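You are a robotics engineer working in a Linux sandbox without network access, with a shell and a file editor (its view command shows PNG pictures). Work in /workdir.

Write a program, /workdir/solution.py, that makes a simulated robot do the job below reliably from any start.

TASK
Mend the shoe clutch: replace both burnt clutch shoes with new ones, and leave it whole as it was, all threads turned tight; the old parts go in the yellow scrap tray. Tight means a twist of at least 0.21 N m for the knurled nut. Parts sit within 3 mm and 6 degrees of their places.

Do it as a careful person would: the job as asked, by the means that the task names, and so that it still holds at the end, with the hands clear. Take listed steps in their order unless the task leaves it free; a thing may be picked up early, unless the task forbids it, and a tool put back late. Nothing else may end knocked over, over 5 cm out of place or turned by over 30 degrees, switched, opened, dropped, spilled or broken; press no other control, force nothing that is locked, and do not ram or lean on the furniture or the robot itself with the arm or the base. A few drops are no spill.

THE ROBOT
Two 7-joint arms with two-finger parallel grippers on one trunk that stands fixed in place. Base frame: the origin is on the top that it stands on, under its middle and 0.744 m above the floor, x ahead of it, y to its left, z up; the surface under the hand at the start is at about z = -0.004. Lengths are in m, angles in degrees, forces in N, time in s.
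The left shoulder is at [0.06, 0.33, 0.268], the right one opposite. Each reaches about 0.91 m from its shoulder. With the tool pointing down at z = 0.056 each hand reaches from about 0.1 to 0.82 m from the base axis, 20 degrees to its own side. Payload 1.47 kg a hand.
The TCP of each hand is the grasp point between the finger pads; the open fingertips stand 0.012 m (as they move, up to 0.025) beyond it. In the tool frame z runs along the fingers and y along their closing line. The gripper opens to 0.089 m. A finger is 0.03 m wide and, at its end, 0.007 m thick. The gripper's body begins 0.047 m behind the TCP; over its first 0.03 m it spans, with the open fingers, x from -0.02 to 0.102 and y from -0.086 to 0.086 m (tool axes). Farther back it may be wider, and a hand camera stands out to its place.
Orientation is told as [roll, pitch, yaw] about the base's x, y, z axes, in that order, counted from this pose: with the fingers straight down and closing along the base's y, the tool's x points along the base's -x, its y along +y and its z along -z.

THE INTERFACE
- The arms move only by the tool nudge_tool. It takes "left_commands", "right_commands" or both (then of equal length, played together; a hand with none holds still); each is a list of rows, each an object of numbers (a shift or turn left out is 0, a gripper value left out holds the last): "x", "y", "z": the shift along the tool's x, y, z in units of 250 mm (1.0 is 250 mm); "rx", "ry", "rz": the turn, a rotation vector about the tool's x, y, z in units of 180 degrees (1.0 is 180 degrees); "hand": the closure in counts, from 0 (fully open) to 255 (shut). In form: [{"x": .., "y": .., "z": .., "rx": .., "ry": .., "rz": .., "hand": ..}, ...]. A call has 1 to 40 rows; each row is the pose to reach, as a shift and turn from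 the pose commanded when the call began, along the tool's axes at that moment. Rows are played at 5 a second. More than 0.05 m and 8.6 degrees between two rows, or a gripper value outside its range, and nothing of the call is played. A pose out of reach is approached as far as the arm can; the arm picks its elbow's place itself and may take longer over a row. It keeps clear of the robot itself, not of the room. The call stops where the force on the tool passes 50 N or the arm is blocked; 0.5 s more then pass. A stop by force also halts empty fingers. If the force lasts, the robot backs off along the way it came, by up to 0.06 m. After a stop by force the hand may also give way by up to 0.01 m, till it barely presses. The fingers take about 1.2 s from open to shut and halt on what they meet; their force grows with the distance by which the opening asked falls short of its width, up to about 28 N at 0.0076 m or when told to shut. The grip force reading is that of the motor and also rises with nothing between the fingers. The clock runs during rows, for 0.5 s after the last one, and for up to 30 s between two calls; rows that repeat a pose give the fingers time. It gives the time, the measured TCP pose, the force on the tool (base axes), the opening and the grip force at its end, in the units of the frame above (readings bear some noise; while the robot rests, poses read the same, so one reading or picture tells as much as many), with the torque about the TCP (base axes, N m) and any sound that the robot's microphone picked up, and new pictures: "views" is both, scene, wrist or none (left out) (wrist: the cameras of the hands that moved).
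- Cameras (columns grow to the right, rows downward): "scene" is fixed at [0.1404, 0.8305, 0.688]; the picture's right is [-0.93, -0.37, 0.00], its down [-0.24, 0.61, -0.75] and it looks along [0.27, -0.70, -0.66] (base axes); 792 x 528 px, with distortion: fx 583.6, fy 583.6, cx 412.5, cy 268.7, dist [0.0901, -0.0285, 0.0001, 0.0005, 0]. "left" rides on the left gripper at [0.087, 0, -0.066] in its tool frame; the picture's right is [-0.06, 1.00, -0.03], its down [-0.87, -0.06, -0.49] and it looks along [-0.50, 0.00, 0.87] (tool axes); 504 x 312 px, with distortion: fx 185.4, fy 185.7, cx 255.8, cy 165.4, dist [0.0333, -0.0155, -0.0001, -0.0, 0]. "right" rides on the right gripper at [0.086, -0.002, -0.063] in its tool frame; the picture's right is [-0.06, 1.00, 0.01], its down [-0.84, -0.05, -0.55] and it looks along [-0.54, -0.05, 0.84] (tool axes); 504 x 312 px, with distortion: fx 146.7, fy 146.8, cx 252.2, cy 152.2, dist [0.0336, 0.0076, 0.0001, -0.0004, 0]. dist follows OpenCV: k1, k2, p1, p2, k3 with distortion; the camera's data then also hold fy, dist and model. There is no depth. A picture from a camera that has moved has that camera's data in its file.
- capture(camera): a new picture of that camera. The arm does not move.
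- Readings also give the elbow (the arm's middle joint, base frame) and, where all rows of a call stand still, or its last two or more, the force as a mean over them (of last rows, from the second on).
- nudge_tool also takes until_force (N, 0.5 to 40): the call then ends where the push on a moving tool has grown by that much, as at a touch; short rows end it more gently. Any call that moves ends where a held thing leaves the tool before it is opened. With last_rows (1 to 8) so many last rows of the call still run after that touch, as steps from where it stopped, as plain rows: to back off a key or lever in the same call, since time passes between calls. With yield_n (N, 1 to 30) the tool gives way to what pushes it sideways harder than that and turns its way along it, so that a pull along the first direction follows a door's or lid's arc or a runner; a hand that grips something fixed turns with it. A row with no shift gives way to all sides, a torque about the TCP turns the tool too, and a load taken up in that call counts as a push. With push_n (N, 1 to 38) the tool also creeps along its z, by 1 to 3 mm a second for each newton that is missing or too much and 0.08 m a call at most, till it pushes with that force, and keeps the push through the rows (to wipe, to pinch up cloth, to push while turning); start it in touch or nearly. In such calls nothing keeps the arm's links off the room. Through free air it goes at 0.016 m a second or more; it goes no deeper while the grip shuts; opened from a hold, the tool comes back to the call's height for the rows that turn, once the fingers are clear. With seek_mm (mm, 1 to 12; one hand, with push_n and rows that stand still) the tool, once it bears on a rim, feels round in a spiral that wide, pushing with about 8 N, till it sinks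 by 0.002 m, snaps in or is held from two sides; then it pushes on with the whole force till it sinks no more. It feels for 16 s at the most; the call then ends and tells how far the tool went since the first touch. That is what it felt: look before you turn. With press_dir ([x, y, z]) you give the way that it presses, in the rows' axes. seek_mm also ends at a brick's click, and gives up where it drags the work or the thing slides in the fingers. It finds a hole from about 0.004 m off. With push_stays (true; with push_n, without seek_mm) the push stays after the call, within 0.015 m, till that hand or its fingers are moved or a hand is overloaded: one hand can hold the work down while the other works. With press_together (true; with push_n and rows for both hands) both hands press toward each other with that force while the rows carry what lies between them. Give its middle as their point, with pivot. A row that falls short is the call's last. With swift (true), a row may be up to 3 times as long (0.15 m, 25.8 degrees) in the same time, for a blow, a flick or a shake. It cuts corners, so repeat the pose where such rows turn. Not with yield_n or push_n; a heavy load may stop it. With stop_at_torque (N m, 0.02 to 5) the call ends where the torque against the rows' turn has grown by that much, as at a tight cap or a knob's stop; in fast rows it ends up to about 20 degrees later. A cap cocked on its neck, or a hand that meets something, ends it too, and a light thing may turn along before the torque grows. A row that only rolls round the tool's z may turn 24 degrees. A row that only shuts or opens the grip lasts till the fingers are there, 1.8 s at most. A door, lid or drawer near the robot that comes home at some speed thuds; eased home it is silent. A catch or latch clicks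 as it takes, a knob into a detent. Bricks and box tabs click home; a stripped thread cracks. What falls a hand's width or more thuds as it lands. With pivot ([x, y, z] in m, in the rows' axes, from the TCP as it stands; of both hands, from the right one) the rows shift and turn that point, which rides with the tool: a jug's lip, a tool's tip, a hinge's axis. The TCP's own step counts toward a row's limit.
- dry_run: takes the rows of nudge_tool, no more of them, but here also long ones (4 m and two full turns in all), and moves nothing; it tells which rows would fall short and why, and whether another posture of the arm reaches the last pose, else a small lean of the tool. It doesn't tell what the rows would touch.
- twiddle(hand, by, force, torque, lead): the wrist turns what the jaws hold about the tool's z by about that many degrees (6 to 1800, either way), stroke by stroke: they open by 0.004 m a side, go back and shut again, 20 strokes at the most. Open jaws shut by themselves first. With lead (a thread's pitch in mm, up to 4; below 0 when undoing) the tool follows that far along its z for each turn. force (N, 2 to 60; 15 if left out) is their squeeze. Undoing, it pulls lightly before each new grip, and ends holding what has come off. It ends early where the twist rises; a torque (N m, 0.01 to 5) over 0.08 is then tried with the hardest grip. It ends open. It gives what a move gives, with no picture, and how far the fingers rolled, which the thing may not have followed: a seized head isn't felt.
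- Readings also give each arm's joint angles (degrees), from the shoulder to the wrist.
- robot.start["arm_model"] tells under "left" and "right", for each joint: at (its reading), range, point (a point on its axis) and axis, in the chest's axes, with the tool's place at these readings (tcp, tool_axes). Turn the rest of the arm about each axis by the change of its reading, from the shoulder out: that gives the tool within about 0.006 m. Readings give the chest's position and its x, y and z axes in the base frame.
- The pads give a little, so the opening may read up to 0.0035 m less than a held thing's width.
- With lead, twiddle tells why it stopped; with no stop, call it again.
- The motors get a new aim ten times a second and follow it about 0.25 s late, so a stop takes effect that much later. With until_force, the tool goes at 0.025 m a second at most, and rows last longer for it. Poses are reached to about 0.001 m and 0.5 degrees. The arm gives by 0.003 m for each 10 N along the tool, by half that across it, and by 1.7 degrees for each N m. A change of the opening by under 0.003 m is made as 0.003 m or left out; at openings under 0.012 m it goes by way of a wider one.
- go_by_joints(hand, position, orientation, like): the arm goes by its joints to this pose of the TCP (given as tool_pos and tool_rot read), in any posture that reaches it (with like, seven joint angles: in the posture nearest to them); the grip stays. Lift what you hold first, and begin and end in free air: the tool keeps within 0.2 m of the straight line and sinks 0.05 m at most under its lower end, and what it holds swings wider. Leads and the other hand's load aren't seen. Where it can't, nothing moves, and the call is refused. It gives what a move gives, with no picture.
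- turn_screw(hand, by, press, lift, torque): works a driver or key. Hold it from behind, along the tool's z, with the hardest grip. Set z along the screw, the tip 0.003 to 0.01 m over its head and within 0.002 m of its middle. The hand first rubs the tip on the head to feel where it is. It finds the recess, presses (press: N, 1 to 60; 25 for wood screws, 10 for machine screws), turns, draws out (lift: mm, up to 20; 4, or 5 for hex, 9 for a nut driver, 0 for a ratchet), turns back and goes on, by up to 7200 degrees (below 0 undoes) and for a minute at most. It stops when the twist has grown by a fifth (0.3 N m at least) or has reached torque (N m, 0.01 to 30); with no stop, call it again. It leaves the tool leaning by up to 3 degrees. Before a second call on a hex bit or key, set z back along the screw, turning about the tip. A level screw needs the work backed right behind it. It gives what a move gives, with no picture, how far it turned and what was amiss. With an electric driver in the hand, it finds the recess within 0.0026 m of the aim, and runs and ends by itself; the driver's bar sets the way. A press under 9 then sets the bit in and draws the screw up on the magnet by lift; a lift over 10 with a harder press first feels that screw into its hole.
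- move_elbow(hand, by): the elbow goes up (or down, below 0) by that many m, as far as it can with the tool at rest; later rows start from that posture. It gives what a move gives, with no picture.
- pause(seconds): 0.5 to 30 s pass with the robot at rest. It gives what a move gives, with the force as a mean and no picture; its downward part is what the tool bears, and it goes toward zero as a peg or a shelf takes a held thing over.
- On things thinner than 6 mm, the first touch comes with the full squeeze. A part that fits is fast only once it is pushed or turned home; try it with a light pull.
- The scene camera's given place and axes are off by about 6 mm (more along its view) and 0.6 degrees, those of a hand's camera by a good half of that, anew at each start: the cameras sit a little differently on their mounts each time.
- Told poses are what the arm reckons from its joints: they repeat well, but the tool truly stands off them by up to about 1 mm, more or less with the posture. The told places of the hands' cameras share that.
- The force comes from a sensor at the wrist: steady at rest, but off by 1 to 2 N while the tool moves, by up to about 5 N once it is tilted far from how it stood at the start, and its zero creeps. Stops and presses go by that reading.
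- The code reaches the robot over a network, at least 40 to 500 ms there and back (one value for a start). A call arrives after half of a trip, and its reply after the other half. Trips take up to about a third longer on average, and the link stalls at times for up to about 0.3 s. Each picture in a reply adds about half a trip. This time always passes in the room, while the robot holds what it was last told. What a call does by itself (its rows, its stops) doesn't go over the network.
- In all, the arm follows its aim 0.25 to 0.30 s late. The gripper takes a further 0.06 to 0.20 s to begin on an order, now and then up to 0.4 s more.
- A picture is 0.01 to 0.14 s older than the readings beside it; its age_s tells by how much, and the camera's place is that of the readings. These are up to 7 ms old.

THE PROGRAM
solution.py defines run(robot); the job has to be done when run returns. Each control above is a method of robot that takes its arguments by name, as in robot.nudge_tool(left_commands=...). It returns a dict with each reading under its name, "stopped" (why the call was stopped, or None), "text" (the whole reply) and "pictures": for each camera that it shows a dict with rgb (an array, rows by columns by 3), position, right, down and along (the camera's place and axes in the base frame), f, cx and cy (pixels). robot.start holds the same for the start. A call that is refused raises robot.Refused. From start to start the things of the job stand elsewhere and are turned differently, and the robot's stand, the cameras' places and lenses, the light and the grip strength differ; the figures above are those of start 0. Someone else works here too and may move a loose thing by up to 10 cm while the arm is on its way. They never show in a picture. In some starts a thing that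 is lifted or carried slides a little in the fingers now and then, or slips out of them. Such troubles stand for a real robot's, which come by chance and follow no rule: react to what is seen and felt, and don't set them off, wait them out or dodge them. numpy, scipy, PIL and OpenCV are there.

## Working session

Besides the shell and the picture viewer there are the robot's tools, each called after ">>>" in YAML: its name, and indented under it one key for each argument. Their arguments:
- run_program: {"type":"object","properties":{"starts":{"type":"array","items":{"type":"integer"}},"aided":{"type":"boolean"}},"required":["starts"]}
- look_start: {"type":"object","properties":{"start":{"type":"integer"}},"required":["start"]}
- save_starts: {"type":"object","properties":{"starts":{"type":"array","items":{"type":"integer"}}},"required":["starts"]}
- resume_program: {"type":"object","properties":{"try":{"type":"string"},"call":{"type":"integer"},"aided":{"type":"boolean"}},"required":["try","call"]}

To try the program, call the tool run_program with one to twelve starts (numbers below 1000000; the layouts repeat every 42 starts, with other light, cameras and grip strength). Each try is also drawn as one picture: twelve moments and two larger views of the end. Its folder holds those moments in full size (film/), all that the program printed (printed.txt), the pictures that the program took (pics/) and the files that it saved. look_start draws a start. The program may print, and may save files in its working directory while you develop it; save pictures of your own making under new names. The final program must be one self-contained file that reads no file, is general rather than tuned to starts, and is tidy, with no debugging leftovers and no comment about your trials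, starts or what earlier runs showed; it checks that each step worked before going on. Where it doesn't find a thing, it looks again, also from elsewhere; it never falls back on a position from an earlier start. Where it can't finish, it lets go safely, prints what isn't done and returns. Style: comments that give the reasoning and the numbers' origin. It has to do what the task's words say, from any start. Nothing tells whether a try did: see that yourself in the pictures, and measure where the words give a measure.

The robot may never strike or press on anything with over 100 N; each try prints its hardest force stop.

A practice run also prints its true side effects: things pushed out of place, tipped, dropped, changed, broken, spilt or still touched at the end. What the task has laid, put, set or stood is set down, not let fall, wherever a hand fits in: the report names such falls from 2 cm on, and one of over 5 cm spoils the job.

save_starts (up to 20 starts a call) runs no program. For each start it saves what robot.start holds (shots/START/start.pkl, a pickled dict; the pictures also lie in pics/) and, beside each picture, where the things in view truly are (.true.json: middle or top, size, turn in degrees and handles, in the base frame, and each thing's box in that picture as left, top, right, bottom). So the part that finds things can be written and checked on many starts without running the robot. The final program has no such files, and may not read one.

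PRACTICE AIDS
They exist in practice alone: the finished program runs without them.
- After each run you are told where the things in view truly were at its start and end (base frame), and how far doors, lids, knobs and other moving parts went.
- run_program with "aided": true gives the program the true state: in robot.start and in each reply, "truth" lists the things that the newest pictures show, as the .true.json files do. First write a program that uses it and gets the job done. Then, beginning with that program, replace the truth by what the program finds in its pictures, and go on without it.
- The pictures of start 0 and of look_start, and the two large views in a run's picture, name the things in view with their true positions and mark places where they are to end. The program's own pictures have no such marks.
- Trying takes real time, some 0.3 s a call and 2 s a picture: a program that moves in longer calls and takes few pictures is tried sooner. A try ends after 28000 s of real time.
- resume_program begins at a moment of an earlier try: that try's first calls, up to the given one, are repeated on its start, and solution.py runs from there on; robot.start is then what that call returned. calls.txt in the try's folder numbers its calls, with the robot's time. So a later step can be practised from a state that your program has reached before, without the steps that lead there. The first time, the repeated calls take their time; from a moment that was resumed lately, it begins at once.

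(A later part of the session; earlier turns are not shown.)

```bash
        own = [self._gaps(self.mast, centres, radii).min(1),
               self._gaps(self.column, centres[:, 5:], radii[:, 5:] - 12).min(1),
               (fold - radii[:, None, :3]).min((1, 2))]
        return room, np.min(own, axis=0)

    def choose(self, options, start=None):
        """The best of the options, as (cost, index, posture at its first pose), or None.

        An option is (cost, poses): the hand is to pass through these poses in one family of
        postures. Tight room, awkward postures and the way from the start posture add to its cost.
        """
        def crowding(room, own):
            cost = 3 * np.clip(20 - room, 0, None) + 4 * np.clip(12 - own, 0, None)
            return np.where((room > 0) & (own > 0), cost, np.inf)

        if not options:
            return None
        stack = np.array([pose for _, poses in options for pose in poses])
        bounds = np.cumsum([0] + [len(poses) for _, poses in options])[:-1]
        costs = np.maximum.reduceat(crowding(*self.around_hand(stack)), bounds)
        costs += [cost for cost, _ in options]
        best, last_joint = (np.inf,), np.arange(-170, 171, 5.0)
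        for index in np.argsort(costs, kind="stable"):
            if costs[index] >= best[0]:
                break
            poses = options[index][1]
            rolls = np.cumsum([0] + [difference(a, b)[5] for a, b in zip(poses, poses[1:])])
            joints = np.stack([self.arm.postures(pose, last_joint + roll * self.arm.signs[6])
                               for pose, roll in zip(poses, rolls)], 1)
            total = costs[index] + self.arm.strain(joints).max(1)
            if start is not None:
                total += 0.35 * np.abs(np.nan_to_num(joints[:, 0]) - start).max(1)
            order = [i for i in np.argsort(total)[:60] if total[i] < best[0]]
            if order:
                tight = crowding(*self.around_arm(joints[order].reshape(-1, 7)))
                total = total[order] + tight.reshape(len(order), -1).max(1)
                if total.min() < best[0]:
                    best = total.min(), index, joints[order[total.argmin()], 0]
        return best if len(best) > 1 else None

    def _spare(self, joints):
        """Room beyond what a free move needs, to things and to the robot, in each posture."""
        hand, arm = self.around_hand(self.arm.skeleton(joints)[0]), self.around_arm(joints)
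        return np.minimum(hand, arm).T - [MARGIN, 4]

    def _passable(self, a, b, allowed):
        joints = np.linspace(a, b, int(np.abs(b - a).max() / 2.5) + 3)
        path = self.arm.skeleton(joints)[0][:, :3, 3]
        # go_by_joints refuses ways that stray by 200 mm or sink by 50 mm.
        strays = norm(path - np.linspace(path[0], path[-1], len(path)), axis=1).max() > 160
        sinks = min(path[0, 2], path[-1, 2]) - path[:, 2].min() > 35
        return not strays and not sinks and (self._spare(joints) > allowed).all()

    def route(self, goal, seed=0):
        """Postures that lead to the goal by free straight moves of the joints, or None.

        The stations to choose from lie over both ends and scattered between them. The
        shortest chain is checked leg by leg, and blocked legs are struck out.
        """
        start = self.arm.joints
        allowed = np.minimum(self._spare(np.array([start, goal])).min(0) - 1, 0)
        if not seed and self._passable(start, goal, allowed):
            return [goal]
        stations, chance = [start, goal], np.random.default_rng(seed)
        for height, end in itertools.product((40, 90, 160, 240), (start, goal)):
            over = self.arm.postures(raised(self.arm.skeleton(end)[0], height), end[6:])
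            stations.append(over[np.nan_to_num(np.abs(over - end).max(1), nan=999).argmin()])
        stations = np.array([s for s in stations if np.isfinite(s).all()])
        a, b = stations[chance.integers(len(stations), size=(2, 400))]
        scatter = chance.normal(size=(400, 7)) * chance.uniform(0, 35, (400, 1))
        extra = np.vstack([stations[2:], a + chance.random((400, 1)) * (b - a) + scatter])
        extra = extra[np.isfinite(self.arm.strain(extra)) & (self._spare(extra) > allowed).all(1)]
        stations = np.vstack([start, goal, extra[:150]])
        legs = np.abs(stations[:, None] - stations)
        legs = legs.max(2) + 0.3 * legs.mean(2) + 45  # a call costs as long as 45 degrees of way
        legs[0, 1] = legs[1, 0] = 0
        free = set()
        for _ in range(400):
            before = dijkstra(legs, indices=0, return_predecessors=True)[1]
            if before[1] < 0:
                break
            chain = [1]
            while chain[0]:
                chain.insert(0, before[chain[0]])
            for i, j in zip(chain, chain[1:]):
                if (i, j) not in free and not self._passable(stations[i], stations[j], allowed):
                    legs[i, j] = legs[j, i] = 0
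                    break
                free.add((i, j))
            else:
                return list(stations[chain[1:]])
        return None


E
cat > dev/rec.py <<'E'


# ---- practice only: record every call for replay ----
import pickle as _pickle, time as _time, traceback as _tb
class _Rec:
    def __init__(s, robot):
        s._r = robot; s.start = robot.start; s.Refused = robot.Refused; s.truth = {}; s.now = 0
        s.log = [('start', {}, s._slim(robot.start))]
    def _slim(s, r):
        r = dict(r); s.now = r.get('time_s', s.now)
        r['pictures'] = {k: {a: b for a, b in p.items() if a != 'rgb'} for k, p in (r.get('pictures') or {}).items()}
        if r.get('truth'): s.truth = r['truth']
        return r
    def __getattr__(s, name):
        f = getattr(s._r, name)
        def call(**kw):
            try: r = f(**kw)
            except s.Refused as e:
                s.log.append((name, kw, str(e))); print('REFUSED', len(s.log) - 1, name, e); raise
            s.log.append((name, kw, s._slim(r)))
            odd = [l for l in r['text'].split('\n') if not l.startswith(('left_', 'right_', 'chest', 'time_s', 'taken', 'pictures')) and 'joints allow' not in l and 'by as much as was asked' not in l]
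            if odd and name != 'dry_run': print('  [%d] t=%s %s: %s' % (len(s.log) - 1, s.now, name, ' | '.join(odd)[:260]))
            return r
        return call
_run = run
def run(robot):
    global REC
    REC = _Rec(robot); t = _time.process_time()
    try: _run(REC)
    except Exception: print(_tb.format_exc())
    finally:
        _pickle.dump(REC.log, open('log.pkl', 'wb')); print('cpu %.0f s' % (_time.process_time() - t))
E
cat > dev/collect.py <<'E'
def T(t): return frame(t['centre'][0]*1000, t['centre'][1]*1000, t['foot_top_z'][0]*1000, t['yaw'])
def run(robot):
    L, R = Arm(robot, 'left'), Arm(robot, 'right')
    known = {}
    def note():
        for t in robot.truth:
            if 'centre' in t: known[(t['name'], round(t['centre'][0], 2), round(t['centre'][1], 2))] = t
    def things():
        out = []
        for t in known.values():
            sh = {'leaflet': LEAFLET, 'clutch drum': DRUM, 'knurled nut': NUT, 'yellow scrap tray': TRAY, 'relined clutch shoe': NEW_SHOE}.get(t['name'])
            if t['name'] in ('wheel hood', 'peg holder'): sh = Shape([Solid(0, t['size'][2]*1000, half=(t['size'][0]*500, t['size'][1]*500))])
            if sh and not (sh is NEW_SHOE and t['centre'][2] > 0.025): out.append(Thing(t['name'], sh, T(t)))
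        return out
    def go(A, options, gap=None):
        room = Room(A, R if A is L else L, things(), -5, A.gap)
        c = room.choose(options, A.joints)
        if not c: print('no option'); return
        way = room.route(c[2])
        if not way: print('no route'); return
        for q in way:
            if not A.swing(q): print('swing failed', np.round(A.joints), np.round(q)); return
            if np.abs(A.joints-q).max() > 8: print('off posture', np.round(A.joints), np.round(q))
        print('%d/%d' % (c[0], len(way)), end=' ')
        if gap: A.jaws(gap)
        return True
    def cap(A):
        robot.capture(camera=A.side); note()
    note()
    for A in (L, R): A.glide(raised(A.tool, max(0, 380-A.tool[2, 3]))); cap(A)
    for A, p in ((R, (300, -100, 400, 0, 15)), (R, (290, -400, 400, -20, 10)), (L, (340, 450, 400, -10, 15)), (L, (300, 150, 400, -70, 15)), (L, (130, 120, 340, -170, 10))):
        if go(A, [(0, [frame(*p) @ DOWN])]): cap(A)
    robot.capture(camera='scene'); note()
    th = things()
    d = [t for t in th if t.shape is DRUM][0].pose
    first = None
    for k in range(2):
        go(L, [(0 if first is None else 2*max(0, 130-abs(wrap(y-first))), [frame(d[0, 3], d[1, 3], 150, y) @ DOWN]) for y in range(0, 360, 15)], gap=(None, 50)[k]); cap(L)
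        first = heading(L.tool @ DOWN)
    L.jaws(OPEN)
    for t in th:
        if t.shape in (NEW_SHOE, TRAY):
            if go(L, [(abs(p-15), [raised(t.pose @ frame(0, 0, 20, y+(90 if t.shape is TRAY else 0), p) @ DOWN, h) for h in (70, 15)]) for y in (0, 180) for p in (-15, 0, 15, 25)]): cap(L)
E
cat dev/src/[0-3]*.py dev/collect.py dev/rec.py > solution.py
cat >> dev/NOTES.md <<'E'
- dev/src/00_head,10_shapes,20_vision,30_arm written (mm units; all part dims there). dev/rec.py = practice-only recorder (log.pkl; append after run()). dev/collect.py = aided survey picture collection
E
cat > dev/t.py <<'E'
import sys,time,pickle; sys.path.insert(0,'.')
from solution import *
class Rb: start=pickle.load(open('shots/33/start.pkl','rb'))
L,R=Arm(Rb,'left'),Arm(Rb,'right')
print(np.round(L.skeleton(L.joints)[0]-L.tool,2)[:3])
room=Room(L,R,[Thing('l',LEAFLET,frame(460,336,-9,-100)),Thing('d',DRUM,frame(195,275,27))],-9,OPEN)
t=time.time(); c=room.choose([(0,[frame(195,275,h,y)@DOWN for h in (150,100)]) for y in range(0,360,15)],L.joints); print(c,time.time()-t)
t=time.time(); print(np.round(room.route(c[2])),time.time()-t)
# overlay of mast and leaflet on scene pictures
import json
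ims=[]
for s in (28,30,33,4):
    d=pickle.load(open(f'shots/{s}/start.pkl','rb')); sh=Shot(d['pictures']['scene'],[]); im=d['pictures']['scene']['rgb'][...,::-1].copy()
    t=[t for t in json.load(open(f'shots/{s}/pics/000_scene.true.json'))['things'] if t['name']=='leaflet'][0]
    for u in sh.trace(LEAFLET.edges,T(t))[0]: cv2.circle(im,tuple(np.round(u).astype(int)),1,(0,0,255),-1)
    Rb.start=d; A=Arm(Rb,'left')
    for th in (Thing('m',MAST,np.eye(4)),A.column(50)):
      for so in th.shape.solids:
        for z in np.linspace(so.low,so.high,2 if so.high-so.low<200 else 8):
            P=apply(th.pose@so.at,rounded_rectangle(so.half[0]+2,so.half[1]+2,max(so.radius-2,1),z)[:,:3])
            for u in sh.project(P): cv2.circle(im,tuple(np.round(u).astype(int)),0,(0,255,0),-1)
    ims.append(im)
cv2.imwrite('dev/s1.png',np.vstack([np.hstack(ims[:2]),np.hstack(ims[2:])]))
E
python3 dev/t.py
```

```text
/dev/vda        252G  1.6G   80G   2% /
[[-0.    0.    0.    0.74]
 [ 0.   -0.   -0.   -0.61]
 [-0.   -0.   -0.    0.38]]
(np.float64(84.53750827548173), np.int64(8), array([ -38.75092388,  -42.45467114,   36.91868509,  160.1005072 ,
       -151.87495062,  -59.33131692,   95.        ])) 0.013787031173706055
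[[ -43.  -38.   22.  144.  -89.  -13.  122.]
 [ -39.  -42.   37.  160. -152.  -59.   95.]] 0.04605436325073242
```

```bash
cd /workdir && ls && ls dev dev/src runs
```

```text
dev
pics
runs
shots
solution.py
start0
dev:
X.pkl
X2.pkl
collect.py
crop.py
geo.py
geo1.py
geo2.py
kin.py
lib0.py
rec.py
s1.png
s2.png
sheet.py
src
t.py
table.py
table.txt
table2.py

dev/src:
00_head.py
10_shapes.py
20_vision.py
30_arm.py

runs:
002_start1
005_start0
006_start0
007_start0
008_start0
009_start0
010_start0
011_start33
012_start30
```

```bash
cd /workdir && cat dev/src/00_head.py dev/src/10_shapes.py
```

```text
"""Mend the shoe clutch: swap its two burnt shoes for new ones and build it up again.

The clutch is a stack on an upright shaft, in the order of the leaflet: three shoes on
pins, a side plate, a drum and a knurled nut. The left hand takes the stack apart, lays
the burnt shoes in the scrap tray, fits the new ones and puts everything back.

Every thing is found by matching a model of its edges to the pictures. Every way of an
arm is checked against these models before it is taken, and the last stretch toward any
contact is felt. A part is looked for afresh before each grip, and measured in the fingers
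before it is fitted, since things may be moved and may slide.

Lengths are in mm, angles in degrees, forces in N; poses are 4 x 4 matrices.
"""
import functools
import itertools

import cv2
import numpy as np
from numpy.linalg import inv, norm
from scipy.sparse.csgraph import dijkstra
from scipy.spatial.transform import Rotation


class Trouble(Exception):
    """A step that did not work, even after looking and trying again."""


# ----------------------------------------------------------------------------- geometry

DOWN = np.diag([-1.0, 1.0, -1.0, 1.0])  # the tool's axes at roll = pitch = yaw = 0


def wrap(angle, period=360):
    return (angle + period / 2) % period - period / 2


def turn(axis, angle):
    """Rotation matrices about axis 0, 1 or 2, for one angle or an array of them."""
    angle = np.radians(angle)
    i, j = (axis + 1) % 3, (axis + 2) % 3
    matrix = np.zeros(np.shape(angle) + (3, 3))
    matrix[..., axis, axis] = 1
    matrix[..., i, i] = matrix[..., j, j] = np.cos(angle)
    matrix[..., j, i] = np.sin(angle)
    matrix[..., i, j] = -np.sin(angle)
    return matrix


def frame(x=0.0, y=0.0, z=0.0, yaw=0.0, pitch=0.0, roll=0.0):
    pose = np.eye(4)
    pose[:3, :3] = turn(2, yaw) @ turn(1, pitch) @ turn(0, roll)
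    pose[:3, 3] = x, y, z
    return pose


def change(six):
    """The pose given by a shift and a rotation vector."""
    pose = frame(*six[:3])
    pose[:3, :3] = cv2.Rodrigues(np.radians(np.asarray(six[3:], float)))[0]
    return pose


def difference(a, b):
    """Shift and rotation vector that lead from pose a to pose b, in a's axes."""
    step = inv(a) @ b
    return np.r_[step[:3, 3], Rotation.from_matrix(step[:3, :3]).as_rotvec(degrees=True)]


def apply(pose, points):
    """Carry points (n x 3) along with a pose, or with each of a stack of poses."""
    return points @ np.swapaxes(pose[..., :3, :3], -1, -2) + pose[..., None, :3, 3]


def raised(pose, height):
    return frame(z=height) @ pose


def heading(pose):
    return np.degrees(np.arctan2(pose[1, 0], pose[0, 0]))


def tilt(pose):
    return np.degrees(np.arccos(np.clip(pose[2, 2], -1, 1)))


def apart(a, b):
    """Level distance between two poses."""
    return norm(a[:2, 3] - b[:2, 3])


def polar(radius, angle, z=0.0):
    return np.array([radius * np.cos(np.radians(angle)), radius * np.sin(np.radians(angle)), z])


def unit(vectors):
    return vectors / np.maximum(norm(vectors, axis=-1, keepdims=True), 1e-9)


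# ------------------------------------------------------------------------------- shapes

class Solid:
    """A prism between two heights, over a rectangle (half sides) grown by a radius.

    It may be bored out, cut down to a sector (half angle) and set at a pose of its own.
    """

    def __init__(self, low, high, radius=0, half=(0, 0), bore=0, sector=0, at=np.eye(4)):
        self.low, self.high, self.radius, self.half = low, high, radius, half
        self.bore, self.sector, self.at, self.inward = bore, sector, at, inv(at)

    def _distance(self, points):
        x, y, z = points[..., 0], np.abs(points[..., 1]), points[..., 2]
        dx, dy = np.abs(x) - self.half[0], y - self.half[1]
        core = np.hypot(np.maximum(dx, 0), np.maximum(dy, 0)) + np.minimum(np.maximum(dx, dy), 0)
        side = core - self.radius
        if self.bore:
            side = np.maximum(side, self.bore - core)
        if self.sector:
            cos, sin, _ = polar(1, self.sector)
            side = np.maximum(side, y * cos - x * sin)
        up = np.maximum(self.low - z, z - self.high)
        inside = np.minimum(np.maximum(side, up), 0)
        return np.hypot(np.maximum(side, 0), np.maximum(up, 0)) + inside

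    def distance(self, points):
        """Distance of points from the surface, below 0 inside."""
        return self._distance(apply(self.inward, points))

    def hides(self, points, eye):
        """Which points lie behind this solid: their rays are sampled inside its bounding box."""
        points = apply(self.inward, points)
        rays = apply(self.inward, eye[None]) - points
        wide, deep = self.half[0] + self.radius, self.half[1] + self.radius
        box = np.array([[[-wide, -deep, self.low]], [[wide, deep, self.high]]])
        cuts = (box - points) / np.where(rays == 0, 1e-9, rays)
        enter, leave = cuts.min(0).max(1).clip(0, 1), cuts.max(0).min(1).clip(0, 1)
        hit = leave > enter + 1e-4
        if hit.any():
            steps = np.linspace(enter[hit], leave[hit], 14)[1:-1, :, None]
            hit[hit] = (self._distance(points[hit] + steps * rays[hit]) < -0.3).any(0)
        return hit

    def flanks(self, eye):
        """The two lines along which a round solid turns out of sight."""
        x, y, _ = apply(self.inward, eye[None])[0]
        toward = np.degrees(np.arctan2(y, x))
        aside = np.degrees(np.arccos(self.radius / max(np.hypot(x, y), self.radius)))
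        ends = [[polar(self.radius, angle, z) for z in (self.low, self.high)]
                for angle in (toward - aside, toward + aside)]
        return np.vstack([line(*apply(self.at, np.array(pair))) for pair in ends])


def line(a, b, step=2.0):
    """A straight edge as rows of a point and a direction, short of its blurred corners."""
    a, b = np.asarray(a, float), np.asarray(b, float)
    along = unit(b - a)
    points = np.linspace(a + 1.5 * along, b - 1.5 * along, max(2, int(norm(b - a) / step)))
    return np.hstack([points, np.tile(along, (len(points), 1))])


def arc(radius, z, start=0, end=360, centre=(0, 0, 0), step=2.0):
    """A level round edge as rows of a point and a direction."""
    count = max(2, int(np.radians(abs(end - start)) * radius / step))
    angles = start + (end - start) * (np.arange(count) + 0.5) / count
    return np.array([np.r_[polar(radius, a, z) + centre, polar(1, a + 90)] for a in angles])


def outline(corners, step=2.0):
    return np.vstack([line(corners[i - 1], corners[i], step) for i in range(len(corners))])


def rectangle(x, y, z):
    return np.array([[x, y, z], [-x, y, z], [-x, -y, z], [x, -y, z]], float)


def rounded_rectangle(x, y, radius, z):
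    centres, edges = rectangle(x, y, 0), []
    for i, centre in enumerate(centres):
        out = polar(radius, 90 * i, z)
        edges += [arc(radius, z, 90 * i, 90 * i + 90, centre, 4),
                  line(centres[i - 1] + out, centre + out, 4)]
    return np.vstack(edges)


class Shape:
    """What a thing fills (solids and round rods) and the edges that a picture shows of it."""

    def __init__(self, solids=(), rods=(), edges=()):
        self.solids, self.rods = [*solids, *rods], rods
        self.edges = np.vstack([np.empty((0, 6)), *edges])

    def distance(self, pose, points):
        local = apply(inv(pose), points)
        return np.min([solid.distance(local) for solid in self.solids], axis=0)

    def hides(self, pose, points, eye):
        local = apply(inv(pose), np.vstack([points, eye]))
        return np.any([solid.hides(local[:-1], local[-1]) for solid in self.solids], axis=0)


# The sizes below are those of the parts, as measured with the jaws and the hand camera.
# Each shape has its origin under its middle, at the height of its foot.
PIN_CIRCLE = 38.5                  # radius on which all six pins stand
PIVOT_PIN, STOP_PIN = -40, 30      # angles of a shoe's tall and short pin from its middle
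SHOE_MIDDLE = 35                   # from the shaft to the middle of a seated shoe
SLOTS = (0, 120, 240)              # angles of the three shoes on the hub
HUB_TOP, PIVOT_TOP, SHAFT_TOP = 34, 60.5, 96
PLATE_SEAT, DRUM_SEAT, NUT_SEAT = 54, 35.7, 83.3
PITCH = 1.25                       # rise of the nut in one turn
TRAY_FLOOR, TRAY_RIM = 4, 28


def shoe_shape(lining):
    """A ring sector with two pin holes and a lining that reaches out to the given radius."""
    inner, outer, end, lined, top = 26, 49, 52, 35, 20
    axis = np.array([-SHOE_MIDDLE, 0, 0])

    def point(radius, angle, z):
        return polar(radius, angle, z) + axis

    edges = [arc(radius, top, centre=point(PIN_CIRCLE, angle, 0), step=1.7)
             for radius, angle in ((4.3, PIVOT_PIN), (4.3, STOP_PIN))]
    for z in (0, top):
        edges += [arc(inner, z, 3 - end, end - 3, axis), arc(lining, z, -30, 30, axis)]
        for side in (1, -1):
            edges += [line(point(inner, side * end, z), point(outer, side * end, z)),
                      arc(outer, z, side * (lined + 3), side * (end - 2), axis)]
    edges += [line(point(radius, angle, 0), point(radius, angle, top))
              for radius in (inner, outer) for angle in (end, -end)]
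    if lining > outer + 3:  # only a thick lining stands apart from the shoe's own rim
        edges.append(arc(outer, top, -lined, lined, axis))
    return Shape([Solid(0, top, outer, bore=inner, sector=end, at=frame(*axis)),
                  Solid(0, top, lining, bore=outer - 3, sector=lined, at=frame(*axis))],
                 edges=edges)


def hub_shape():
    """The disc with the shaft, and a tall and a short pin for each shoe."""
    rods = [Solid(HUB_TOP, 70, 7.5), Solid(70, SHAFT_TOP, 6.25)]
    edges = [arc(51.8, HUB_TOP, step=4), arc(5.8, SHAFT_TOP)]
    for slot, (angle, top) in itertools.product(SLOTS, ((PIVOT_PIN, PIVOT_TOP), (STOP_PIN, 48))):
        centre = polar(PIN_CIRCLE, slot + angle)
        rods.append(Solid(HUB_TOP, top, 3.7, at=frame(*centre)))
        edges.append(arc(2.5, top, centre=centre))
    return Shape([Solid(HUB_TOP - 6, HUB_TOP, 52), Solid(11, HUB_TOP, 25)], rods, edges)


def base_shape():
    """The square green plate with its four hexagon bolts."""
    bolts = [outline([corner + polar(5.75, 30 + 60 * i) for i in range(6)])
             for corner in rectangle(55, 55, 15.7)]
    return Shape([Solid(0, 11.2, half=(65, 65))],
                 edges=[outline(rectangle(64.9, 64.9, z), 4) for z in (0, 11.2)] + bolts)


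def leaflet_shape():
    """A board that leans back from the front edge of its flat foot."""
    board = frame(y=-94, roll=-25)
    corners = apply(board, np.array([[210, -2, 2], [-210, -2, 2], [-210, -2, 291], [210, -2, 291]]))
    return Shape([Solid(0, 291, half=(210, 2), at=board), Solid(0, 3, half=(210, 95))],
                 edges=[outline(corners, 8), outline(rectangle(210, 95, 3), 8)])


NEW_SHOE, BURNT_SHOE = shoe_shape(54), shoe_shape(51)
HUB, BASE, LEAFLET = hub_shape(), base_shape(), leaflet_shape()
PLATE = Shape([Solid(0, 3, 47.5)], [Solid(3, 12.5, 17)],
              [arc(47.5, 2.9, step=3), arc(16.9, 12.3, step=3), arc(8.5, 12.3)]
              + [arc(4.5, 2.9, centre=polar(PIN_CIRCLE, slot + PIVOT_PIN), step=1.2)
                 for slot in SLOTS])
DRUM = Shape([], [Solid(0, 33.9, 57.9), Solid(33.9, 47.6, 16)],
             [arc(57.7, 33.9, step=4), arc(57.9, 0.5, step=6), arc(15.8, 47.6, step=3)]
             + [arc(11.05, 33.9, centre=polar(39, 60 * i), step=3) for i in range(6)])
NUT = Shape([], [Solid(0, 13, 15)], [arc(14.8, 13), arc(14.8, 0), arc(6.4, 13, step=1.5)])
TRAY = Shape([Solid(0, TRAY_FLOOR, 12, (63, 48)), Solid(0, TRAY_RIM, 12, (63, 48), bore=7)],
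             edges=[rounded_rectangle(63, 48, 12, z) for z in (1, TRAY_RIM)])

OPEN = 88.9  # the jaws' full opening


def fingertips(gap):
    """How far the tips stand beyond the TCP: 12 mm when open, and they swing on 55 mm links."""
    return 12 + np.sqrt(55 ** 2 - (gap / 2 - 9) ** 2) - np.sqrt(55 ** 2 - (OPEN / 2 - 9) ** 2)


@functools.lru_cache(maxsize=None)
def hand_shape(gap):
    """The hand in its tool frame; its edges are those of the pads that face the camera."""
    tip, wide = fingertips(gap) - 1.5, 14.8  # the tips are rounded, so they look a little short
    solids, edges = [Solid(-200, -75, 25, (15, 30))], []
    for side in (1, -1):
        face, back = side * gap / 2, side * (gap / 2 + 7.5)
        for low, high, half in ((42, 0, (wide, 3.75)), (50, 10, (12, 8)), (100, 42, (20, 22))):
            solids.append(Solid(tip - low, tip - high, half=half, at=frame(y=face + side * half[1])))
        edges += [line((x, y, tip - length), (x, y, tip))
                  for x, y, length in ((wide, face, 28), (-wide, face, 28), (wide, back, 16))]
        edges += [line((wide - 3, face, tip), (3 - wide, face, tip)),
                  line((wide, face + side, tip), (wide, back - side, tip), 1)]
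    return Shape(solids, edges=edges)


class Thing:
    """A shape at the pose where it was last seen or left."""

    def __init__(self, name, shape, pose):
        self.name, self.shape, self.pose = name, shape, pose
```

```bash
cd /workdir && cat dev/src/20_vision.py
```

```text
# ------------------------------------------------------------------------------- vision

def told_camera(picture):
    """The camera's pose as its picture tells it: x to the right, y down, z along the view."""
    pose = frame(*np.asarray(picture["position"]) * 1000)
    axes = np.array([picture["right"], picture["down"], picture["along"]]).T
    pose[:3, :3] = Rotation.from_matrix(axes).as_matrix()
    return pose


def sample(image, pixels, how=cv2.INTER_LINEAR):
    """The image's values at a two-dimensional array of pixel places; 0 outside."""
    return cv2.remap(image, pixels.astype(np.float32), None, how)


def edge_field(image, floor):
    """Each pixel's edge as (cos, sin) of twice its normal's angle, 0 where the image is flat.

    Twice the angle makes light-to-dark and dark-to-light alike, and all steps well over the
    floor count alike, so a match depends on neither the light nor the background.
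    """
    dx, dy = cv2.Scharr(image, -1, 1, 0) / 32, cv2.Scharr(image, -1, 0, 1) / 32
    xx, yy, xy = (dx * dx).sum(2), (dy * dy).sum(2), (dx * dy).sum(2)
    return np.dstack([xx - yy, 2 * xy]) / (xx + yy + np.float32(floor ** 2))[..., None]


def doubled(normals):
    x, y = normals[..., 0], normals[..., 1]
    return np.stack([x * x - y * y, 2 * x * y], -1)


class Shot:
    """A picture with its camera, and the parts of the robot that stood in its view."""

    def __init__(self, picture, robot_parts, arm=None):
        self.data, self.told, self.robot_parts = picture, told_camera(picture), robot_parts
        self.arm, self.hand = arm, arm and arm.hand()
        self.image = cv2.GaussianBlur(np.asarray(picture["rgb"], np.float32), (0, 0), 0.6)
        # Most of a picture is flat, so its lower slopes tell its grain.
        slopes = norm(cv2.Scharr(self.image, -1, 1, 0) / 32, axis=2)
        self.grain = max(0.8, float(np.percentile(slopes[self.image.max(2) < 250], 40)))

    @property
    def camera(self):
        return self.told @ self.arm.camera_error if self.arm else self.told

    def field(self):
        return edge_field(self.image, 2.5 * self.grain)

    def project(self, points):
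        """Pixel places of points; those far out of view land far outside the picture."""
        x, y, z = np.moveaxis(apply(inv(self.camera), points), -1, 0)
        z = np.maximum(z, np.hypot(x, y) / 2.4 + 1e-6)  # the lens model holds no farther out
        x, y = x / z, y / z
        k1, k2, p1, p2, k3 = self.data.get("dist", np.zeros(5))
        r = x * x + y * y
        limit = np.minimum(r, 1.6 * (self.image.shape[1] / 2 / self.data["f"]) ** 2)
        gain = 1 + limit * (k1 + limit * (k2 + limit * k3))
        u = x * gain + 2 * p1 * x * y + p2 * (r + 2 * x * x)
        v = y * gain + 2 * p2 * x * y + p1 * (r + 2 * y * y)
        fx, fy = self.data["f"], self.data.get("fy", self.data["f"])
        return np.stack([fx * u + self.data["cx"], fy * v + self.data["cy"]], -1)

    def sees(self, points, things):
        """Which points are in the picture and hidden by neither the things nor the robot."""
        pixels = self.project(points)
        seen = ((pixels > 3) & (pixels < np.array(self.image.shape[1::-1]) - 4)).all(1)
        for thing in [*things, *self.robot_parts]:
            if seen.any():
                seen[seen] = ~thing.shape.hides(thing.pose, points[seen], self.camera[:3, 3])
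        return seen

    def edges(self, shape, pose, others):
        """The edges of a shape that show, and their share of those that face the camera."""
        eye = (inv(pose) @ self.camera)[:3, 3]
        edges = np.vstack([shape.edges] + [rod.flanks(eye) for rod in shape.rods])
        end_on = np.abs((unit(eye - edges[:, :3]) * edges[:, 3:]).sum(1)) > 0.93
        edges = edges[~end_on & ~shape.hides(np.eye(4), edges[:, :3], eye)]
        seen = self.sees(apply(pose, edges[:, :3]), others)
        return edges[seen], seen.sum() / max(len(seen), 1)

    def trace(self, edges, pose):
        """Pixel places and normals of edges, at one pose or at a stack of poses."""
        pixels = self.project(apply(pose, edges[:, :3]))
        along = unit(self.project(apply(pose, edges[:, :3] + 0.1 * edges[:, 3:])) - pixels)
        return pixels, np.stack([along[..., 1], -along[..., 0]], -1)

    def agreement(self, edges, poses, blur=0.0):
        """How well edges lie on the picture's at each pose: near 0 by chance, at most 1."""
        if len(edges) < 8:
            return np.zeros(len(poses))
        field = cv2.GaussianBlur(self.field, (0, 0), blur) if blur else self.field
        pixels, normals = self.trace(edges, np.asarray(poses))
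        return (sample(field, pixels) * doubled(normals)).sum(2).mean(1)

    def match(self, edges, pose, width):
        """For each edge point the picture's edge nearby: its place, its normal and a weight."""
        pixels, normals = self.trace(edges, pose)
        offsets = np.arange(-width - 1, width + 1.01, 0.25)
        across = pixels[:, None] + offsets[:, None] * normals[:, None]
        along = (normals[:, ::-1] * [-1, 1])[:, None]
        profile = sum(sample(self.image, across + a * along, cv2.INTER_CUBIC)
                      for a in (-0.8, 0, 0.8)) / 3
        slope, offsets = norm(profile[:, 4:] - profile[:, :-4], axis=2), offsets[3:-3]
        before, here, after = slope[:, :-2], slope[:, 1:-1], slope[:, 2:]
        peaks = np.where((here >= before) & (here > after), here, 0)
        best = (np.sqrt(peaks) * np.exp(-0.5 * (offsets / width) ** 2)).argmax(1)
        at = np.arange(len(best)), best
        bend = np.minimum(before[at] - 2 * here[at] + after[at], -1e-6)
        offset = offsets[best] + np.clip(0.125 * (before[at] - after[at]) / bend, -0.2, 0.2)
        weight = np.sqrt(np.clip((peaks[at] / self.grain - 1.8) / 8, 0, 1))
        return pixels + offset[:, None] * normals, normals, weight

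    def colour(self, points, things=()):
        """The middle colour of those points that show, as logarithms, or None."""
        points = points[self.sees(points, things)]
        if len(points) < 3:
            return None
        return np.log(np.median(sample(self.image, self.project(points)[None])[0], axis=0) + 4)


def fit(views, spread, widths):
    """Find the unknowns that lay the shapes' edges on the pictures' edges.

    Each view is (shot, shape, place, others): place gives the shape's pose from the unknowns,
    and others may hide it. spread tells how far each unknown may lie from 0. The search for
    edges narrows through the widths (pixels), and stray edges count less and less.
    """
    spread = np.asarray(spread, float)
    unknowns = np.zeros(len(spread))
    for width in widths:
        matches = []
        for shot, shape, place, others in views:
            edges, _ = shot.edges(shape, place(unknowns), others)
            if len(edges):
                matches.append((shot, place, edges[:, :3],
                                *shot.match(edges, place(unknowns), width)))
        if not matches:
            break

        def misses(values):
            return np.concatenate([
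                weight * ((shot.project(apply(place(values), points)) - found) * normals).sum(1)
                for shot, place, points, found, normals, weight in matches])

        miss = misses(unknowns)
        slopes = np.stack([(misses(unknowns + 0.01 * one) - miss) / 0.01
                           for one in np.eye(len(spread))], 1)
        step = np.zeros(len(spread))
        for scale in width * np.array([1, 0.6, 0.4, 0.3, 0.25, 0.25]):
            trust = 1 / (1 + ((miss + slopes @ step) / scale) ** 2)
            step = np.linalg.solve(slopes.T @ (slopes * trust[:, None]) + np.diag(spread ** -2),
                                   -slopes.T @ (trust * miss) - unknowns / spread ** 2)
        unknowns = unknowns + step
    return unknowns


# How far a first guess may be off: shifts and turns in the shape's own axes.
LYING = (6, 6, 0.3, 0.02, 0.02, 8)
FREE = (4, 4, 3, 4, 4, 8)


def refine(shots, shape, pose, others, spread=LYING, widths=(4, 2.5, 1.5)):
    """The pose near a first guess at which a shape fits the pictures best."""
    def place(six):
        return pose @ change(six)

    return place(fit([(shot, shape, place, others) for shot in shots], spread, widths))


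def evidence(shot, shape, pose, others):
    """How surely a picture shows a shape at a pose; less so where most of it is hidden."""
    edges, share = shot.edges(shape, pose, others)
    return shot.agreement(edges, [pose])[0] * min(1.0, share / 0.6)


def search(shots, shape, levels, area, foot, yaws, cell, count):
    """The likeliest poses of a shape that lies at height foot in an area (two corners).

    Each picture is redrawn as a map at the heights (levels) of the shape's main level edges.
    There those edges have their true form wherever the shape lies, so one correlation for
    each yaw tries all places.
    """
    xs, ys = (np.arange(low, high, cell) for low, high in zip(*area))
    grid = np.stack([*np.meshgrid(xs, ys), np.zeros((len(ys), len(xs)))], -1)
    layers = []
    for level in levels:
        field = 0
        for shot in shots:
            pixels = shot.project(grid + [0, 0, foot + level])
            inside = sample(np.ones(shot.image.shape[:2], np.float32), pixels)
            scale = norm(np.gradient(pixels, axis=0), axis=2)[inside > 0]  # pixels to a cell
            if scale.size:
                scale = float(np.median(scale))
                image = sample(cv2.GaussianBlur(shot.image, (0, 0), 0.4 * scale), pixels)
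                inside = cv2.erode(inside, np.ones((5, 5)))[..., None]
                field = field + edge_field(image, 3 * shot.grain * scale) * inside
        if np.ndim(field):
            on_level = (np.abs(shape.edges[:, 2] - level) < 1.6) & (np.abs(shape.edges[:, 5]) < 0.1)
            layers.append((cv2.GaussianBlur(field, (0, 0), 0.8), shape.edges[on_level]))
    if not layers:
        return []
    reach = int(norm(shape.edges[:, :2], axis=1).max() / cell) + 2
    best, best_yaw = np.full(grid.shape[:2], -np.inf, np.float32), np.zeros(grid.shape[:2])
    for yaw in yaws:
        score = 0
        for field, edges in layers:
            cells = np.round(edges[:, :3] @ turn(2, yaw).T / cell).astype(int) + reach
            pattern = np.zeros((2 * reach + 1, 2 * reach + 1, 2), np.float32)
            np.add.at(pattern, (cells[:, 1], cells[:, 0]),
                      doubled(edges[:, 3:] @ turn(2, yaw + 90).T))
            score = score + sum(
                cv2.filter2D(field[..., i], -1, pattern[..., i], borderType=cv2.BORDER_CONSTANT)
                for i in (0, 1))
        best_yaw[score > best] = yaw
        best = np.maximum(best, score)
    rows, columns = np.nonzero(best >= cv2.dilate(best, np.ones((7, 7))))
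    order = np.argsort(-best[rows, columns])[:count]
    return [frame(xs[c], ys[r], foot, best_yaw[r, c]) for r, c in zip(rows[order], columns[order])]
```

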